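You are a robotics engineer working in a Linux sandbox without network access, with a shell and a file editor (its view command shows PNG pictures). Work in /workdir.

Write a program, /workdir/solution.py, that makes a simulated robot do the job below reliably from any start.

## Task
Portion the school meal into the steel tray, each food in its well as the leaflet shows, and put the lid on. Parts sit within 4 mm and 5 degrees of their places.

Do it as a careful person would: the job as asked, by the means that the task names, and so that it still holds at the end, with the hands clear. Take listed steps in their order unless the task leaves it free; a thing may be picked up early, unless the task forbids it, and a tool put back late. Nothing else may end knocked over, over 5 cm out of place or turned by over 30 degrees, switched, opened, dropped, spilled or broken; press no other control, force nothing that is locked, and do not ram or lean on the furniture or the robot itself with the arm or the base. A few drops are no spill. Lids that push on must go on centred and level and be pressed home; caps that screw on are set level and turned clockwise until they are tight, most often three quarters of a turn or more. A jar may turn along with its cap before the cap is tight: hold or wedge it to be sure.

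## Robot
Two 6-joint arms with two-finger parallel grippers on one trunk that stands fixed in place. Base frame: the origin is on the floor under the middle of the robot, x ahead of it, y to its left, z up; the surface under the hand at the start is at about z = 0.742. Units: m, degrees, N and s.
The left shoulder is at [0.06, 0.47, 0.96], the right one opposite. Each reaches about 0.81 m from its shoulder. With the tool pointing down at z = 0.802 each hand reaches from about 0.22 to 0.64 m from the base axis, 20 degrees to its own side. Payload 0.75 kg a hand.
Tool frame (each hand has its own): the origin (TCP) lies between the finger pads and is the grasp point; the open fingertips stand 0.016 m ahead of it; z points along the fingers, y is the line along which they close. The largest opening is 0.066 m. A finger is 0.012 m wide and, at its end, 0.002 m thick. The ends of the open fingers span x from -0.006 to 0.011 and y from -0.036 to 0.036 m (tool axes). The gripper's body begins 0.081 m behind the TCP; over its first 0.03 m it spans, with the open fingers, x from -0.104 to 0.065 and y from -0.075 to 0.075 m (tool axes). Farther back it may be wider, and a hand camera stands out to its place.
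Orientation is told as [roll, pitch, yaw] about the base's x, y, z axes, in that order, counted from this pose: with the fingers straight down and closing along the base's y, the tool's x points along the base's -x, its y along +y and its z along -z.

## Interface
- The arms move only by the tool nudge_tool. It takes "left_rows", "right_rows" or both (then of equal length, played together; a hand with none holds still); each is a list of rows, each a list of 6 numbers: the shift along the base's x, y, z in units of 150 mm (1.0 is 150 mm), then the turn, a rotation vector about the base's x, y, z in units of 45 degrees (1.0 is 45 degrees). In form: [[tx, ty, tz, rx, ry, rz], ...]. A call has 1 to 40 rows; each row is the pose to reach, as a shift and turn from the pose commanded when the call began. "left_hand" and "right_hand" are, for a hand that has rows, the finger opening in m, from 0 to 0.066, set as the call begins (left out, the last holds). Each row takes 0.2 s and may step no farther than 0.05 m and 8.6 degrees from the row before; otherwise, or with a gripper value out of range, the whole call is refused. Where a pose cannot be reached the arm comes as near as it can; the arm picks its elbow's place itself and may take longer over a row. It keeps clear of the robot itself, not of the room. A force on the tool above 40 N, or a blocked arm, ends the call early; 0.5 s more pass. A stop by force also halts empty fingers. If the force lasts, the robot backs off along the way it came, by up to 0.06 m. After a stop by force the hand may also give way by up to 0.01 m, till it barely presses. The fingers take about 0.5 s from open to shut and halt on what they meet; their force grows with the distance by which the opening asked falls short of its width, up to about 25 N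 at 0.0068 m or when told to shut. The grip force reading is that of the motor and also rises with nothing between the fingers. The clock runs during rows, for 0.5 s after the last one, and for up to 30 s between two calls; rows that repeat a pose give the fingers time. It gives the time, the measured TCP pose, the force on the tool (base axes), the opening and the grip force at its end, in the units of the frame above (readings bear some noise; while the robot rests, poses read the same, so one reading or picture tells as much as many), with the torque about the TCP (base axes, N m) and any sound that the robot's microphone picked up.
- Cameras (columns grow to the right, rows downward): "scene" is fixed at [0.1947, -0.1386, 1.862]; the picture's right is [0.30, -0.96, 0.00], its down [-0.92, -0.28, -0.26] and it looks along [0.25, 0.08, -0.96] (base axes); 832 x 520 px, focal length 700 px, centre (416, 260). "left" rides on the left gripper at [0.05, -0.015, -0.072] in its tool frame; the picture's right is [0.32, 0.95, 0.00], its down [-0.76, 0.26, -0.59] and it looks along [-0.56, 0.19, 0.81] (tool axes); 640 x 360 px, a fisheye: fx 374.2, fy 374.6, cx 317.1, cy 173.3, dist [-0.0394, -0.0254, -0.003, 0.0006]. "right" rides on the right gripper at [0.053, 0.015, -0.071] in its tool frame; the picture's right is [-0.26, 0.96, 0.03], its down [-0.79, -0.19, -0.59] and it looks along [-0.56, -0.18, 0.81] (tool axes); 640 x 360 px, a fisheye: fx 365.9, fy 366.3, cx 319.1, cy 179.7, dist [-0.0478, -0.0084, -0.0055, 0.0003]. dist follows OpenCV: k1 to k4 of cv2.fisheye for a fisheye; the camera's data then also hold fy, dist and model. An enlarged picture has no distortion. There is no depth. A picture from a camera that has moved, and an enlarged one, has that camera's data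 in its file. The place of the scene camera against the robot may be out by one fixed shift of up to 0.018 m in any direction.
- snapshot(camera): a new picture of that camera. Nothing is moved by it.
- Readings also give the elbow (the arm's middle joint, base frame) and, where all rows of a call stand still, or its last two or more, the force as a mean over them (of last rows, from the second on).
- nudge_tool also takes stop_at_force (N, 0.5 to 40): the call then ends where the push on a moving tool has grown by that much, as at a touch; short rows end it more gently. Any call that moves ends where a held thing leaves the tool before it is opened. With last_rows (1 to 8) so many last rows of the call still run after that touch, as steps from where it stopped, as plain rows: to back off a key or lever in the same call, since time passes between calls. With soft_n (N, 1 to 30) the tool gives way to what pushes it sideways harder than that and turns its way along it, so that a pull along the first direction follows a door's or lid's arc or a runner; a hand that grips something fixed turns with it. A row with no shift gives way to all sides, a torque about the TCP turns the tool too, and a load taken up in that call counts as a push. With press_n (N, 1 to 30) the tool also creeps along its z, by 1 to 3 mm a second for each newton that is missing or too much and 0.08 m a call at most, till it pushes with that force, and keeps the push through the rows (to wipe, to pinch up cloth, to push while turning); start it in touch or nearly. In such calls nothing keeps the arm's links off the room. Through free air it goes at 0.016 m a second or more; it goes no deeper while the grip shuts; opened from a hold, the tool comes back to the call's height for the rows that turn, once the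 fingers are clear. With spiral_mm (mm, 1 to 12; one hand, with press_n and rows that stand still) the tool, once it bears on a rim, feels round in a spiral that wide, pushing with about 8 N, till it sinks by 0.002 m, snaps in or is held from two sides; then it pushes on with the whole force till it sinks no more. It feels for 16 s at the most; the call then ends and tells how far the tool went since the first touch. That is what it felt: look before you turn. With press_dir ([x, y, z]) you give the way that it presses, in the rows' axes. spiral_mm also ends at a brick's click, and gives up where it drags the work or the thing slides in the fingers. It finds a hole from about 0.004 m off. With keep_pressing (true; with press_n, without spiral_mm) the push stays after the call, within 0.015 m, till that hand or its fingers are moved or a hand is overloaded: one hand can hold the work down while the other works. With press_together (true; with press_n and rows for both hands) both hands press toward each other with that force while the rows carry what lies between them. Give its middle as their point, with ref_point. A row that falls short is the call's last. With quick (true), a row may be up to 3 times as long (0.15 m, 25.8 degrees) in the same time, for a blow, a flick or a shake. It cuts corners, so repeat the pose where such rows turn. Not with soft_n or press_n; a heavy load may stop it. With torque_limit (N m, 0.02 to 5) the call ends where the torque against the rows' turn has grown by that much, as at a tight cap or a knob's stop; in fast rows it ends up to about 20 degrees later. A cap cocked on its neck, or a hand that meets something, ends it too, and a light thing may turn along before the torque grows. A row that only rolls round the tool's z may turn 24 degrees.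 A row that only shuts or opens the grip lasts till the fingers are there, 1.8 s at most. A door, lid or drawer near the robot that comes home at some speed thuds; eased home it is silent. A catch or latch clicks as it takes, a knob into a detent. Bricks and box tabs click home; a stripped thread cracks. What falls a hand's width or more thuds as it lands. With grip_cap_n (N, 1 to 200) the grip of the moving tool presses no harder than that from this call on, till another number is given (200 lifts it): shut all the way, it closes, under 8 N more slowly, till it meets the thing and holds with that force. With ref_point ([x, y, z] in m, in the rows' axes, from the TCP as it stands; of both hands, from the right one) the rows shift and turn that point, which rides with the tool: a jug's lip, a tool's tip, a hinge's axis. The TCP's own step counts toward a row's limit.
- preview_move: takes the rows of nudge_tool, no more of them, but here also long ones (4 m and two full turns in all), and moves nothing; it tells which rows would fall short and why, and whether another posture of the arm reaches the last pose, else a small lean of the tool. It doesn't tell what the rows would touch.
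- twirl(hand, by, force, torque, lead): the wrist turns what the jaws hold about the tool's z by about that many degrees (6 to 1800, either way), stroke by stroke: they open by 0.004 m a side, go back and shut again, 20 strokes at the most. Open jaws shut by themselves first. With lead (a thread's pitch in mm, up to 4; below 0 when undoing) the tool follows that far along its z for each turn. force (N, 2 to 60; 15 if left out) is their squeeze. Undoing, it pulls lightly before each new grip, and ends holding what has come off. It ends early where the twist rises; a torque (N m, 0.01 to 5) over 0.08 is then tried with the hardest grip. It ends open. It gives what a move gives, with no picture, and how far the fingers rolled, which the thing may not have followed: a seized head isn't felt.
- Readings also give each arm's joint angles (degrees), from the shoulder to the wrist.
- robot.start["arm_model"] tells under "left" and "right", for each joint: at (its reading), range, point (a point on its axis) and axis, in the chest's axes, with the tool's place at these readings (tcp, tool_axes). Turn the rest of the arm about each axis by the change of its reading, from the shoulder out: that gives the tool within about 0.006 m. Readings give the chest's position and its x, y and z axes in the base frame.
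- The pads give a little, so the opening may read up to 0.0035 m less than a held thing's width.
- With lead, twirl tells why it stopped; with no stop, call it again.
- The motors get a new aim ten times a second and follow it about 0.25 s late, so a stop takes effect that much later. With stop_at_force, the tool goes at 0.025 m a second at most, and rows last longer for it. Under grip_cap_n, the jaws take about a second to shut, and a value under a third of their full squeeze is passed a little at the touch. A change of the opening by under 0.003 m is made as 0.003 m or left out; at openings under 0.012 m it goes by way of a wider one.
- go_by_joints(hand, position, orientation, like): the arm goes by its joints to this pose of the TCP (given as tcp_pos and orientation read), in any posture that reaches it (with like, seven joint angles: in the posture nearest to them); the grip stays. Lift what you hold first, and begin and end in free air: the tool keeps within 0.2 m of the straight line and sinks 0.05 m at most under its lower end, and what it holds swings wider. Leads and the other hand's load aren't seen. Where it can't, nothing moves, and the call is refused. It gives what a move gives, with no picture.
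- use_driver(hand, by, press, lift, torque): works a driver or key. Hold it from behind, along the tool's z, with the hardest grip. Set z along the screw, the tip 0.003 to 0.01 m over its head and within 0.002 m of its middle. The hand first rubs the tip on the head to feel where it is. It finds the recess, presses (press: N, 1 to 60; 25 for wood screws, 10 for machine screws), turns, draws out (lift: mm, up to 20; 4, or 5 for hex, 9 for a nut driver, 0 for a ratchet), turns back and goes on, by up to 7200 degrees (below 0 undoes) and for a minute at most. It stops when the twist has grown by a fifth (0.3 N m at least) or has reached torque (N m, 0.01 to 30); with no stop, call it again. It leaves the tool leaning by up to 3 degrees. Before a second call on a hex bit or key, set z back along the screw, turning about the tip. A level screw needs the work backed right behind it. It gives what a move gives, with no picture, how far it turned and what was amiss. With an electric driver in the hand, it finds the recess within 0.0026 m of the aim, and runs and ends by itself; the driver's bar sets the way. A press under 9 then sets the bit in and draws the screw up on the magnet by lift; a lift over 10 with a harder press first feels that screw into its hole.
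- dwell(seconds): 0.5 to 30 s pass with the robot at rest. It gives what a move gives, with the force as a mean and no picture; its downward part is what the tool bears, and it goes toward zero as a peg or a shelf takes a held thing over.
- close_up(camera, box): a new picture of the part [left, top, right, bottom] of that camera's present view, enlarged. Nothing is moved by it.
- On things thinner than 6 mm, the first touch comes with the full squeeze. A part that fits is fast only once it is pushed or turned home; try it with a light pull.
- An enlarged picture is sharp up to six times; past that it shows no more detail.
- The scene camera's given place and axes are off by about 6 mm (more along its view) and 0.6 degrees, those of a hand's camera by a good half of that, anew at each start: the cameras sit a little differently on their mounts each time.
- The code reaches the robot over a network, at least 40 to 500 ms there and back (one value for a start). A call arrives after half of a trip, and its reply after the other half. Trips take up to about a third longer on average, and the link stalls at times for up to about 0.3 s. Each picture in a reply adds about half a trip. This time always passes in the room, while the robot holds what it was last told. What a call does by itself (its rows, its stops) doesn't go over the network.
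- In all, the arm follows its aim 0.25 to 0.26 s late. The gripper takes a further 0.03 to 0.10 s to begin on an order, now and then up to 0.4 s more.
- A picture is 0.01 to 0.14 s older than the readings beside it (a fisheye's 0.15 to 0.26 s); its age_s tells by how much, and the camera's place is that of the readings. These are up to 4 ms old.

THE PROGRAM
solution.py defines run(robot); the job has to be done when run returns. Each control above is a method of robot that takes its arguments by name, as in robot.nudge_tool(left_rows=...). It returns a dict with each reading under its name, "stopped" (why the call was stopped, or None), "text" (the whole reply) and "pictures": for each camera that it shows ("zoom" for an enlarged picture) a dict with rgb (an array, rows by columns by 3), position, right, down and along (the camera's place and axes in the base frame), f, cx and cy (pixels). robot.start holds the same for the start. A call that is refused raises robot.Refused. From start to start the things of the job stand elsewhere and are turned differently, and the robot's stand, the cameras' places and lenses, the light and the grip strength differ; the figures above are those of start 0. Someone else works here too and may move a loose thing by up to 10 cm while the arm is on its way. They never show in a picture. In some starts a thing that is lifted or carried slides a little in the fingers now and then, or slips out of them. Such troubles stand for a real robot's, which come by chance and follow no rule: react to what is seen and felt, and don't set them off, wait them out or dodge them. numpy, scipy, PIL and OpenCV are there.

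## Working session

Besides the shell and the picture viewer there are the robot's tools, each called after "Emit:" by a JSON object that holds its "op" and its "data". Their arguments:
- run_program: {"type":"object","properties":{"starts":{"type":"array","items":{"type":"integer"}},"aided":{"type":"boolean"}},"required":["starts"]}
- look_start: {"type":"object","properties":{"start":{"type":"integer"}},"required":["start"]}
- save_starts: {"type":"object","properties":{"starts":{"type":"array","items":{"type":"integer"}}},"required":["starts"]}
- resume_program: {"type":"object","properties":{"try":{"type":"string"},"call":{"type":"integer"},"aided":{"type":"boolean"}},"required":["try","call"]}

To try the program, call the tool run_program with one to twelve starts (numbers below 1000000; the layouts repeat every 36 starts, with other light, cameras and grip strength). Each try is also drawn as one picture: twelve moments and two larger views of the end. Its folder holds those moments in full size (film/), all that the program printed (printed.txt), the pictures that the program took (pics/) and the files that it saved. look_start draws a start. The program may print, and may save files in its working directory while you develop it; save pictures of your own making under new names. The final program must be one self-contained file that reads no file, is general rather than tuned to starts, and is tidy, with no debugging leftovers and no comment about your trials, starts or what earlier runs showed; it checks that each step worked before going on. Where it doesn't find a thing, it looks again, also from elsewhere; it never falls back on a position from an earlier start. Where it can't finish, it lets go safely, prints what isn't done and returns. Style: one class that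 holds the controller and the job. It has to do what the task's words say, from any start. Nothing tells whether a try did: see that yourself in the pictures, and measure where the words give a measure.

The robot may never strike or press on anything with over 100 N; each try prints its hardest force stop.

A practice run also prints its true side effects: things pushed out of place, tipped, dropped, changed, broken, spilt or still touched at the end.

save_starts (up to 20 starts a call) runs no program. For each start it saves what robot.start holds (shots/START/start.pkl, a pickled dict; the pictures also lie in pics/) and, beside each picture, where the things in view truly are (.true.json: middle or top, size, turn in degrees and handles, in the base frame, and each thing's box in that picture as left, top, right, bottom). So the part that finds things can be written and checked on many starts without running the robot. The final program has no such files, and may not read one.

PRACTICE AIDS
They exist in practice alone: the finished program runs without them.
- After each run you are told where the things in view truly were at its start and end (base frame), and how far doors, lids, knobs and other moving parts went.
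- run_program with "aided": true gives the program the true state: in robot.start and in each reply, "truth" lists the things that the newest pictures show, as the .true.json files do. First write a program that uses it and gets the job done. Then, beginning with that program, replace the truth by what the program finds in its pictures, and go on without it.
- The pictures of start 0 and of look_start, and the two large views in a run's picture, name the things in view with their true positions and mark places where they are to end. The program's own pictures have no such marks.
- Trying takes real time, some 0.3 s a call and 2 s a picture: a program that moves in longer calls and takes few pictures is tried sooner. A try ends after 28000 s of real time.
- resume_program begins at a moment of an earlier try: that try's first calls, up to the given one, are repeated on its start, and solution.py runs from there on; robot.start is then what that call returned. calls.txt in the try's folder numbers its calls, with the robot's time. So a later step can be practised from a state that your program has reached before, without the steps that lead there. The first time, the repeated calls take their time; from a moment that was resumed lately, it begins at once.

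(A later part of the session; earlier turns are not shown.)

```bash
cd /workdir; cat src/a_head.py src/b_things.py
```

```text
"""Portions the school meal into the steel tray and puts the lid on.

Lengths are in metres and angles in degrees. Poses are 4 x 4 matrices in the base frame; a hand's
pose is that of the point midway between its fingertips.
"""
from collections import Counter
from itertools import combinations, product
from types import SimpleNamespace

import cv2
import numpy as np
from scipy import ndimage
from scipy.spatial.transform import Rotation

inv, norm = np.linalg.inv, np.linalg.norm


# ---------------------------------------------------------------------------------- geometry

def shift(x=0.0, y=0.0, z=0.0):
    """Translation; arrays give a stack of them."""
    step = np.stack(np.broadcast_arrays(x, y, z), -1)
    pose = np.tile(np.eye(4), step.shape[:-1] + (1, 1))
    pose[..., :3, 3] = step
    return pose


def turn(axis, degrees):
    """Rotation about 'x', 'y' or 'z'; an array gives a stack of them."""
    angle = np.radians(degrees)
    i, j = {'x': (1, 2), 'y': (2, 0), 'z': (0, 1)}[axis]
    pose = np.tile(np.eye(4), np.shape(angle) + (1, 1))
    pose[..., i, i] = pose[..., j, j] = np.cos(angle)
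    pose[..., j, i], pose[..., i, j] = np.sin(angle), -np.sin(angle)
    return pose


def frame(position, rotation):
    pose = shift(*position)
    pose[:3, :3] = rotation.as_matrix()
    return pose


def level(x, y, z, yaw):
    return shift(x, y, z) @ turn('z', yaw)


def yaw_of(pose):
    return np.degrees(np.arctan2(pose[..., 1, 0], pose[..., 0, 0]))


def wrap(angle, period=360.0):
    return (angle + period / 2) % period - period / 2


def carry(pose, points):
    """Points moved by a pose, or by each of a stack of poses."""
    return points @ np.swapaxes(pose[..., :3, :3], -1, -2) + pose[..., None, :3, 3]


def difference(start, end):
    """Shift and rotation vector, in base axes, that lead from one pose to another."""
    spin = Rotation.from_matrix(end[:3, :3] @ start[:3, :3].T)
    return np.r_[end[:3, 3] - start[:3, 3], spin.as_rotvec(degrees=True)]


def displaced(pose, change):
    """The inverse of difference."""
    spin = Rotation.from_rotvec(change[3:], degrees=True) * Rotation.from_matrix(pose[:3, :3])
    return frame(pose[:3, 3] + change[:3], spin)


def between(start, end, count):
    """So many poses on the straight way from start to end, without the start."""
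    change = difference(start, end)
    return [displaced(start, change * (i + 1) / count) for i in range(count)]


def grid(*axes):
    """All combinations of the values given, as one flat array for each axis."""
    return [a.ravel() for a in np.meshgrid(*axes, indexing='ij')]


# ------------------------------------------------------------------------------------- robot

HANDS = ('left', 'right')
OTHER = {'left': 'right', 'right': 'left'}
SHOULDER = {'left': np.array([0.06, 0.47, 0.96]), 'right': np.array([0.06, -0.47, 0.96])}
SENSE = {'left': np.array([-1, 1, 1, -1, 1, -1]), 'right': np.ones(6)}
UPPER_ARM, ELBOW_BEND = np.hypot(0.3, 0.06), np.degrees(np.arctan2(0.06, 0.3))
FOREARM, WRIST = 0.3, 0.1997
JOINT_RANGE = np.array([[-165, -95, 15, -165, -99, -166], [165, 67.5, 170, 165, 119, 166]])
JOINT_RESERVE = np.array([9, 2.4, 7, 9, 5.5, 8.5])
TIP = shift(0.0035, 0, 0.016)
TOOL_DOWN = turn('y', 180)
WIDE = 0.066
PARKED = np.array([-50, -8, 93, 0, 90, -50])
ALOFT = np.array([0, -8, 93, 0, 25, 0])
CALIBRATION_POSTURES = np.array([
    [41, -1, 86, 0, 83, -4], [52, 20, 70, -30, 80, -20], [23, 17, 53, 37, 94, 46],
    [49, 32, 46, 12, 94, 12], [40, -39, 111, -42, 59, -102], [-24, -8, 93, 31, 64, -154],
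    [-13, 19, 101, 61, 81, -59], [8, 14, 145, 129, 77, -65], [5, -5, 90, 0, 80, 20],
    [25, -10, 88, 25, 70, 125]])
# Expected size of the errors that calibration finds. For each arm: six joint offsets, and the shift
# and turn of its base and of its camera; last, the shift and turn of the scene camera.
ERROR_SIZE = np.repeat([1.2, 3.0, 0.002, 0.6, 0.003, 0.25] * 2 + [0.012, 0.5], 3)


def forward(hand, joints):
    """TCP pose for the six joint angles."""
    a, b, c, d, e, f = np.moveaxis(joints * SENSE[hand], -1, 0)
    return (shift(*SHOULDER[hand]) @ turn('z', a) @ turn('y', b + ELBOW_BEND) @ shift(z=UPPER_ARM)
            @ turn('y', c - ELBOW_BEND) @ shift(z=FOREARM)
            @ turn('z', d) @ turn('y', e) @ turn('z', f) @ shift(z=WRIST))


def inverse(hand, tcp, flipped=False, longest=UPPER_ARM + FOREARM - 1e-6):
    """Joint angles for a TCP pose; for one out of reach, those that come nearest."""
    x, y, z = np.moveaxis(tcp[..., :3, 3] - WRIST * tcp[..., :3, 2] - SHOULDER[hand], -1, 0)
    span = np.clip(np.sqrt(x * x + y * y + z * z), 0.02, longest)
    a = np.degrees(np.arctan2(y, x))
    rise = np.arccos((UPPER_ARM ** 2 + span ** 2 - FOREARM ** 2) / (2 * UPPER_ARM * span))
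    b = np.degrees(np.arctan2(np.hypot(x, y), z) - rise)
    c = np.degrees(np.arccos((span ** 2 - UPPER_ARM ** 2 - FOREARM ** 2)
                             / (2 * UPPER_ARM * FOREARM)))
    m = turn('y', -b - c) @ turn('z', -a) @ tcp
    s = -1 if flipped else 1
    d, e, f = np.degrees([np.arctan2(s * m[..., 1, 2], s * m[..., 0, 2]),
                          s * np.arccos(np.clip(m[..., 2, 2], -1, 1)),
                          np.arctan2(s * m[..., 2, 1], -s * m[..., 2, 0])])
    return np.stack([a, b - ELBOW_BEND, c + ELBOW_BEND, d, e, f], -1) * SENSE[hand]


def in_range(joints, spare=0.0):
    return np.all((joints > JOINT_RANGE[0] + spare) & (joints < JOINT_RANGE[1] - spare), -1)


def joint_lag(joints):
    """How far each joint's command must lead it against weight, and against friction."""
    forearm = FOREARM * np.sin(np.radians(joints[1] + joints[2]))
    reach = forearm + UPPER_ARM * np.sin(np.radians(joints[1] + ELBOW_BEND))
    return (np.array([0, -2.42 * reach, -2.0 * forearm, 0, 0.05, 0]),
            np.array([0.28, 0.05 + 1.45 * abs(reach), 0.42, 0.1, 0.1, 0.26]))


def finger_points(opening, side, depths):
    """Corners of one finger's cross sections at these distances from its tip."""
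    depth, edge, outer = grid(depths, (-1, 1), (0, 1))
    return np.c_[edge * (0.0052 + 0.24 * depth) - 0.04 * depth,
                 side * (opening / 2 + 0.04 * depth + outer * (0.002 + 0.29 * depth)), -depth]


def project(view, points):
    local = carry(inv(view.pose), points)
    return view.centre + view.focal * local[..., :2] / np.maximum(local[..., 2:], 1e-3)


def rays(view, pixels):
    """Unit rays through pixels, in the camera's axes."""
    ray = np.c_[(pixels - view.centre) / view.focal, np.ones(len(pixels))]
    return ray / norm(ray, axis=1, keepdims=True)


def sample(image, pixels):
    return cv2.remap(image, np.clip(pixels, -9, 9999).astype(np.float32), None, cv2.INTER_LINEAR)


def blank_out(view, points):
    """Clears the part of a view's mask that the convex body with these points covers."""
    pixels = np.clip(project(view, points), -9999, 9999).round().astype(np.int32)
    cv2.fillConvexPoly(view.mask, cv2.convexHull(pixels), 0)


# ------------------------------------------------------------------------------------ things
# Shapes are written in millimetres at nominal size, round the middle of the thing's foot. The
# tray's x points to its three dots and its y to the small wells.

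def ring(half_x, half_y, radius, z, x=0.0, y=0.0):
    """A level rectangle with rounded corners."""
    quarter, angle = np.radians(grid((0, 90, 180, 270), np.linspace(0, 90, 7)))
    corner = np.sign(np.c_[np.cos(quarter + 0.7), np.sin(quarter + 0.7)])
    flat = (corner * [half_x - radius, half_y - radius] + [x, y]
            + radius * np.c_[np.cos(quarter + angle), np.sin(quarter + angle)])
    return np.c_[flat, np.full(len(flat), z)] / 1000


def disc(radius, z, x=0.0, y=0.0):
    return ring(radius, radius, radius, z, x, y)


def slab(half_outline, *layers):
    """An outline that is symmetric about x, at each of several (height, size) layers."""
    return np.array([(size * x, side * size * y, z) for x, y in half_outline
                     for side in (-1, 1) for z, size in layers]) / 1000


def loaf(z, *sections):
    """A body along x, given by the x, y, half width and half height of its cross sections."""
    angle = np.radians(np.arange(0, 360, 22.5))
    across = np.c_[0 * angle, np.cos(angle), np.sin(angle)]
    across /= norm(across, 3, axis=1, keepdims=True)
    return np.vstack([across * [0, wide, high] + [x, y, z] for x, y, wide, high in sections]) / 1000


# Half sizes, corner radius and middle of each well at the rim.
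WELLS = [(42.4, 41.0, 18, -89.3, 51.8), (42.4, 41.0, 18, 0, 51.8), (42.4, 41.0, 18, 89.3, 51.8),
         (48.6, 48.6, 48.6, -82.9, -44.2), (79.4, 49.0, 19, 52.0, -43.9)]
RIM, WELL_FLOOR, WELL_TAPER, DIVIDER = 0.045, 0.004, 0.0088, 0.0079
PAN_FLOOR, PAN_RIM, PAN_WALL = 0.0043, 0.023, 0.02
LID_FOOT, LID_HEIGHT = 0.0475, 0.015
RIND = [(-30.3, 0), (-26.3, 23.3)]
WORK_AREA = (0.55, -0.15, 0.742), (0.42, 0.75)  # middle and half size

# A thing is a list of convex outlines, each with the way in which its inside differs from the
# outside; CONTRAST gives that as weights of red, green and blue.
CONTRAST = {'steel': (1, -1, 0), 'blue': (0, -1, 1), 'warm': (1, 0, -1),
            'dark': (-0.1, -0.1, -0.1), 'bright': (0.25, 0.25, 0.25), 'orange': (1, -0.5, -0.5)}
SHAPES = {
    'tray': [(np.r_[ring(141.8, 103.1, 16, 46), ring(141.8, 103.1, 16, 44)], 'steel')]
    + [(ring(a, b, r, 45, x, y), 'dark') for a, b, r, x, y in WELLS]
    + [(disc(3.8, 46.5, 137.6, y), 'orange') for y in (-11.6, 0, 11.6)],
    'lid': [(np.r_[ring(147, 108.6, 21, 0), ring(147, 108.6, 21, 6),
                   ring(141.7, 103.2, 14, 15)], 'steel'), (disc(19.5, 15.5), 'orange')],
    'pan': [(np.r_[ring(160, 145, 29, 20.5), ring(145.7, 130.7, 15, 0)], 'blue')],
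    'rice': [(np.r_[disc(21.6, 0), disc(22.9, 29.5), disc(17.6, 37.5)], 'warm'),
             (disc(17.6, 37.5), 'bright')],
    'corn': [(np.r_[disc(22.6, 0), disc(23.8, 33.8)], 'warm'), (disc(23.5, 33.8), 'warm'),
             (disc(10, 35.5), 'warm')],
    'tempeh': [(np.r_[ring(26, 14.5, 8, 0), ring(31, 19.6, 10.4, 6.4), ring(31, 19.6, 10.4, 9.6),
                      ring(29.2, 17.5, 7.8, 12.9), ring(25, 13.5, 8, 16)], 'warm')],
    'melon': [(slab([*rind, (29.1, 17)], (low, 1), (22.7, 1)), 'warm') for rind, low in (
        (RIND, 0), (RIND, 22.6), ([(-25.2, 0), (-22.3, 22)], 22.6))],
    'drumstick': [(loaf(15.2, (-33.6, -1.2, 4, 3), (-31.5, -0.7, 12, 6), (-27, -0.4, 17.8, 13.3),
                        (-20, 0.2, 22.6, 14.3), (-12, -0.6, 22.3, 15.2), (-3, 0.1, 20.3, 15),
                        (9, 2.3, 15, 14), (21, 1.8, 7.1, 4.5)), 'warm'),
                  (loaf(14.3, (18, 1, 6.8, 6), (28, 1, 6.8, 6), (31.5, 1, 5.2, 5), (35, 1, 1.5, 1.5)),
                   'warm')]}
# The least turn after which a thing is as before (15 stands for any), and the foods' colours.
PERIOD = {'tray': 360, 'lid': 180, 'pan': 180,
          'rice': 15, 'corn': 15, 'tempeh': 180, 'melon': 360, 'drumstick': 360}
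COLOUR = {'rice': (200, 196, 188), 'corn': (200, 175, 85), 'tempeh': (170, 130, 75),
          'melon': (190, 85, 85), 'drumstick': (120, 85, 58)}
RECOGNISED = 0.58  # the least share of a food's outline that must lie on edges


def thing_at(kind, pose, scale=1.0):
    """A thing; its token makes it equal to itself alone."""
    return SimpleNamespace(token=object(), kind=kind, pose=pose, scale=scale, match=0.0, seen=0.0)


def body(thing):
    """All points of a thing's shape, in the base frame."""
    return carry(thing.pose, np.vstack([points for points, _ in SHAPES[thing.kind]]) * thing.scale)


def half_size(thing):
    return np.vstack([points for points, _ in SHAPES[thing.kind]]).max(0) * thing.scale


def middle_of(thing):
    return (thing.pose @ shift(z=half_size(thing)[2] / 2))[:3, 3]


def lies_in(thing, vessel):
    return np.all(np.abs(carry(inv(vessel.pose), middle_of(thing))[0, :2]) < half_size(vessel)[:2])


def misfit(thing, pose):
    """How far a thing is from a pose, in multiples of what the task allows.

    Its height, which is seen less well, counts half."""
    change = difference(thing.pose, pose)
    spin = wrap(yaw_of(pose) - yaw_of(thing.pose), PERIOD[thing.kind]) * (PERIOD[thing.kind] > 15)
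    tilt = np.degrees(norm(thing.pose[:3, 2] - pose[:3, 2]))
    return max(norm(change[:3] * [1, 1, 0.5]) / 0.004, np.hypot(spin, tilt) / 5)


# ------------------------------------------------------------------------------------ seeing

def without(view, things):
    """A view with these things masked."""
    masked = SimpleNamespace(**{**vars(view), 'mask': view.mask.copy()})
    for thing in things:
        blank_out(masked, body(thing))
    return masked


def likeness(rgb, look):
    """From 0 to 1, how much each pixel has the given look."""
    red, green, blue = np.moveaxis(np.log(rgb + 8), -1, 0)
    score = {'dark': lambda: (4.5 - green) / 10, 'bright': lambda: (green - 4.6) / 10,
             'table': lambda: np.minimum(green - red - 0.13, green - blue + 0.1),
             'steel': lambda: red - green + 0.14,
             'blue': lambda: np.minimum(blue - green - 0.14, blue - red - 0.35),
             'warm': lambda: 0.5 * (red - blue + 0.25),
             'orange': lambda: red - np.maximum(green, blue) - 0.13}[look]()
    return np.clip(0.5 + 5 * score, 0, 1)


def plan_view(views, middle, half, cell):
    """The views' colours on a level plane round a point, and how far each is to be trusted."""
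    x, y = np.meshgrid(*[np.arange(-round(h / cell), round(h / cell) + 1) * cell for h in half],
                       indexing='ij')
    points = np.dstack([x, y, 0 * x]) + middle
    layers = []
    for view in views:
        pixels, sight = project(view, points), view.pose[:3, 3] - points
        trust = sample(view.mask, pixels) * (sight[..., 2] / norm(sight, axis=2)) ** 3
        layers.append((sample(view.rgb, pixels), trust.astype(np.float32)))
    return SimpleNamespace(points=points, cell=cell, layers=layers)


def evidence(plan, look):
    total = sum(trust * likeness(rgb, look) for rgb, trust in plan.layers)
    return (total + 0.01) / (sum(trust for _, trust in plan.layers) + 0.02)


def search(plan, thing, yaws):
    """For each yaw and each cell of a plan view, how well a thing's outlines would fit there."""
    side = int(norm(body(thing)[:, :2], axis=1).max() / plan.cell) + 6
    stamps = {}
    for points, look in SHAPES[thing.kind]:
        inside = np.zeros((2 * side + 1,) * 2, np.uint8)
        corners = carry(thing.pose, points * thing.scale)[:, 1::-1] / plan.cell + side
        cv2.fillConvexPoly(inside, cv2.convexHull((16 * corners).astype(np.int32)), 1, shift=4)
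        stamps[look] = np.maximum(stamps.get(look, 0), inside.astype(np.float32))
    scores = np.zeros((len(yaws),) + plan.points.shape[:2], np.float32)
    for look, inside in stamps.items():
        stamp = inside - cv2.GaussianBlur(inside, None, 2)
        stamp *= {'dark': 4, 'orange': 0.3}.get(look, 1) / np.maximum(stamp, 0).sum()
        seen = evidence(plan, look)
        for score, yaw in zip(scores, yaws):
            spin = cv2.getRotationMatrix2D((side, side), float(yaw), 1)
            score += cv2.filter2D(seen, -1, cv2.warpAffine(stamp, spin, stamp.shape))
    return scores


def outline(view, thing, spacing):
    """Points on a thing's outlines in one view, their outward directions and their contrasts."""
    hulls, found = [], []
    for points, look in SHAPES[thing.kind]:
        pixels = project(view, carry(thing.pose, points * thing.scale)).astype(np.float32)
        loop = cv2.convexHull(pixels, returnPoints=False).ravel()
        loop = np.r_[loop, loop[0]]
        sides = np.diff(points[loop], axis=0)
        ends = np.cumsum(norm(sides, axis=1) + 1e-9)
        along = np.linspace(0, ends[-1], max(int(ends[-1] / spacing), 12), endpoint=False) + 1e-4
        i = np.searchsorted(ends, along)
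        back = (ends[i] - along) / (norm(sides[i], axis=1) + 1e-9)
        outward = np.diff(pixels[loop], axis=0)[i, ::-1] * [1, -1]
        found.append(np.c_[points[loop[i + 1]] - sides[i] * back[:, None],
                           outward / (norm(outward, axis=1, keepdims=True) + 1e-9),
                           np.tile(CONTRAST[look], (len(i), 1))])
        hulls.append(pixels[loop])
    if thing.kind == 'drumstick':
        for i, hull in enumerate(hulls[::-1]):
            pixels = project(view, carry(thing.pose, found[i][:, :3] * thing.scale))
            found[i] = found[i][[cv2.pointPolygonTest(hull, tuple(p), False) < 0 for p in pixels]]
    return np.hsplit(np.vstack(found), [3, 5])


def adjusted(thing, change):
    """A thing shifted along and turned about its own axes through its middle, and scaled."""
    middle = shift(z=half_size(thing)[2] / 2)
    return thing_at(thing.kind, thing.pose @ displaced(middle, change[:6]) @ inv(middle),
                    thing.scale + change[6])


def edge_profiles(view, thing, spread, offsets):
    """Edge strength across the outline, and how far each unit of spread would move the outline."""
    points, outward, weights = outline(view, thing, 0.003 if half_size(thing)[0] < 0.1 else 0.007)
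    placed = [carry(t.pose, points * t.scale)
              for t in [thing] + [adjusted(thing, 0.01 * change) for change in np.diag(spread)]]
    pixels = project(view, np.array(placed))
    pixel_size = (norm(rays(view, pixels[0] + outward) - rays(view, pixels[0]), axis=1)
                  * norm(placed[0] - view.pose[:3, 3], axis=1))
    slopes = 100 * np.sum((pixels[1:] - pixels[0]) * outward, 2).T * pixel_size[:, None]
    taps = pixels[0][:, None] + outward[:, None] * (offsets / pixel_size[:, None])[..., None]
    along = (outward[:, ::-1] * [0.0005, -0.0005] / pixel_size[:, None])[:, None]
    colours = np.mean([sample(view.rgb, taps + step * along) for step in range(-2, 3)], 0)
    blur = max(1.3, 0.6 * np.median(pixel_size) / (offsets[1] - offsets[0]))

    def fall(profile):
        return -2.5 * blur * ndimage.gaussian_filter1d(profile, blur, 1, order=1, mode='nearest')
    if thing.kind in COLOUR:  # steel mirrors the food's own colour, so any change counts
        change = fall(np.log(colours + 12))
        edges = norm(1.5 * change - 0.92 * change.mean(2, keepdims=True), axis=2)
        edges -= ndimage.gaussian_filter1d(edges, 4 * blur, mode='nearest')
    else:
        edges = fall(np.sum(colours * weights[:, None], 2) / (colours.mean((1, 2))[:, None] + 25))
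    clear = ndimage.minimum_filter1d(sample(view.mask, taps), int(4 * blur) + 1)
    visible = clear[:, len(offsets) // 2] > 0
    return (edges * clear)[visible], slopes[visible], pixel_size[visible], [visible.mean()]


def fit(thing, views, spread, reach, hidden_by=()):
    """Moves a thing's model onto its outlines in the views.

    spread tells how unsure x, y, z, the three turns and the scale are, and reach how far off the
    outlines may be. The result's match is the share of the outline in view that lies on an edge,
    and its seen how many whole outlines' worth were in view."""
    spread, state, views = np.array(spread), np.zeros(7), [without(v, hidden_by) for v in views]
    for stage, span in enumerate(np.maximum(reach * np.array([1, 0.6, 0.35, 0.2, 0.1]), 0.0025)):
        offsets = np.linspace(-1.3, 1.3, 53) * span
        now = adjusted(thing, state * spread)
        profiles = [edge_profiles(view, now, spread, offsets) for view in views]
        if sum(len(profile[0]) for profile in profiles) < 8:
            return thing_at(thing.kind, thing.pose, thing.scale)
        edges, slopes, pixel_size, seen = map(np.concatenate, zip(*profiles))
        strength, rows = np.tanh(np.maximum(edges, 0) / 0.2), np.arange(len(edges))
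        if stage == 0:
            steps = np.zeros((15 * 15 * 9, 7))
            steps[:, [0, 1, 5]] = np.transpose(grid(*[np.linspace(-1, 1, n) for n in (15, 15, 9)]))
            steps *= np.minimum(span / (np.abs(slopes).max(0) + 1e-9), 2.5)
            taps = np.clip(steps @ slopes.T / (offsets[1] - offsets[0]) + 26.5, 0, 52).astype(int)
            state += steps[np.argmax(strength[rows, taps].mean(1) - 0.003 * np.sum(steps ** 2, 1))]
            continue
        peaks = strength * (edges == ndimage.maximum_filter1d(edges, 7))
        best = np.argmax(peaks * np.exp(-2 * (offsets / span) ** 2), 1)
        found, noise = offsets[best], np.hypot(span / 6, 0.6 * pixel_size)
        step = np.zeros(7)
        for slack in (3, 2, 1.5, 1, 1):
            miss = (found - slopes @ step) / noise / slack
            weighted = slopes.T * peaks[rows, best] / noise ** 2 / (1 + miss ** 2 / 2) ** 2 / 4
            step = np.linalg.solve(weighted @ slopes + np.eye(7), weighted @ found - state)
        state += step
    result = adjusted(thing, state * spread)
    close = np.abs(found - slopes @ step) < np.hypot(0.0012, pixel_size)
    result.match, result.seen = np.mean(close & (peaks[rows, best] > 0.25)), seen.sum()
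    result.miss = found - slopes @ step #DEV
    return result


def steep_views(views, thing, most=8):
    """The views that show most of a thing from above."""
    def worth(view):
        sight = view.pose[:3, 3] - thing.pose[:3, 3]
        return sample(view.mask, project(view, body(thing)[None])).mean() * sight[2] / norm(sight)
    return [view for view in sorted(views, key=worth, reverse=True)[:most] if worth(view) > 0.1]


def sightings(thing, views, middle, half, count):
    """The likeliest places of a thing, given as resting on the origin, on a level area."""
    large = thing.kind not in COLOUR
    top = body(thing)[:, 2].max() * (1 if large else 0.7)
    plan = plan_view(views, np.add(middle, [0, 0, top]), half, 0.004 if large else 0.002)
    yaws = np.arange(0, PERIOD[thing.kind] if thing.pose[2, 2] > 0.9 else 360, 4 if large else 15)
    scores = search(plan, thing, yaws)
    for _ in range(count):
        _, i, j = np.unravel_index(scores.argmax(), scores.shape)
        near = np.s_[max(i - 10, 0):i + 11, max(j - 10, 0):j + 11]
        for _ in range(int(yaws[-1] // 90) + 1):
            k, i, j = np.unravel_index(scores[:, *near].argmax(), scores[:, *near].shape)
            scores[np.abs(wrap(yaws - yaws[k])) < 50, *near] = -1
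            pose = level(*plan.points[near][i, j, :2], middle[2], yaws[k]) @ thing.pose
            yield thing_at(thing.kind, pose, thing.scale)


def locate(kind, scales, views, middle, half, unsure=(0.0, 0.0), hidden_by=()):
    """Finds the tray, lid or pan; None if it fails. unsure is the spread of height and scale."""
    found = []
    for scale in scales:
        for thing in sightings(thing_at(kind, np.eye(4), scale), views, middle, half, 2):
            chosen = steep_views(views, thing)
            for reach in (0.022, 0.008):
                thing = fit(thing, chosen, (0.01, 0.01, unsure[0], 0, 0, 3, unsure[1]), reach,
                            hidden_by)
            found.append(thing)
    best = max(found, key=lambda t: t.match * min(t.seen, 0.7))
    return best if best.match > 0.45 else None


def off_colour(food, views):
    """The angle between the tint that is seen at a food's place and the one that it should have."""
    points = middle_of(food) + np.dstack(grid(*[np.linspace(-0.009, 0.009, 4)] * 3))
    seen = [sample(v.rgb, project(v, points))[sample(v.mask, project(v, points)) > 0] for v in views]
    logs = np.log([np.median(np.vstack(seen + [[0, 9, 0]]), 0) + 1, COLOUR[food.kind]])
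    tints = logs - logs[:, 1:2] + [0, 0.25, 0]
    return np.degrees(np.arccos(tints[0] @ tints[1] / (np.prod(norm(tints, axis=1)) + 1e-9)))


def find_foods(kinds, scale, views, middle, half, attitudes, known=()):
    """As many as can be found of these foods, resting on a level area beside the known ones."""
    options, taken, kinds = [], [], list(kinds)
    for kind, attitude in product(dict.fromkeys(kinds), attitudes):
        rest = thing_at(kind, attitude, scale)
        rest.pose = shift(*-middle_of(rest)[:2], -body(rest)[:, 2].min()) @ attitude
        for food in sightings(rest, views, middle, half, 14):
            tint = off_colour(food, views)
            if tint < 45:
                for reach in (0.01, 0.004):
                    food = fit(food, views, (0.005, 0.005, 0.001, 0, 0, 8, 0), reach, known)
                options.append((food.match * min(food.seen / 0.7, 1) - tint / 150, food))
                food.tint, food.worth = tint, options[-1][0] #DEV
    for worth, food in sorted(options, key=lambda option: -option[0]):
        apart = all(norm(middle_of(food) - middle_of(other)) > 0.025 for other in [*taken, *known])
        if worth > RECOGNISED and apart and food.kind in kinds:
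            kinds.remove(food.kind)
            taken.append(food)
    find_foods.rest = [f for _, f in sorted(options, key=lambda option: -option[0]) if not any(f is t for t in taken)] #DEV
    return taken
```

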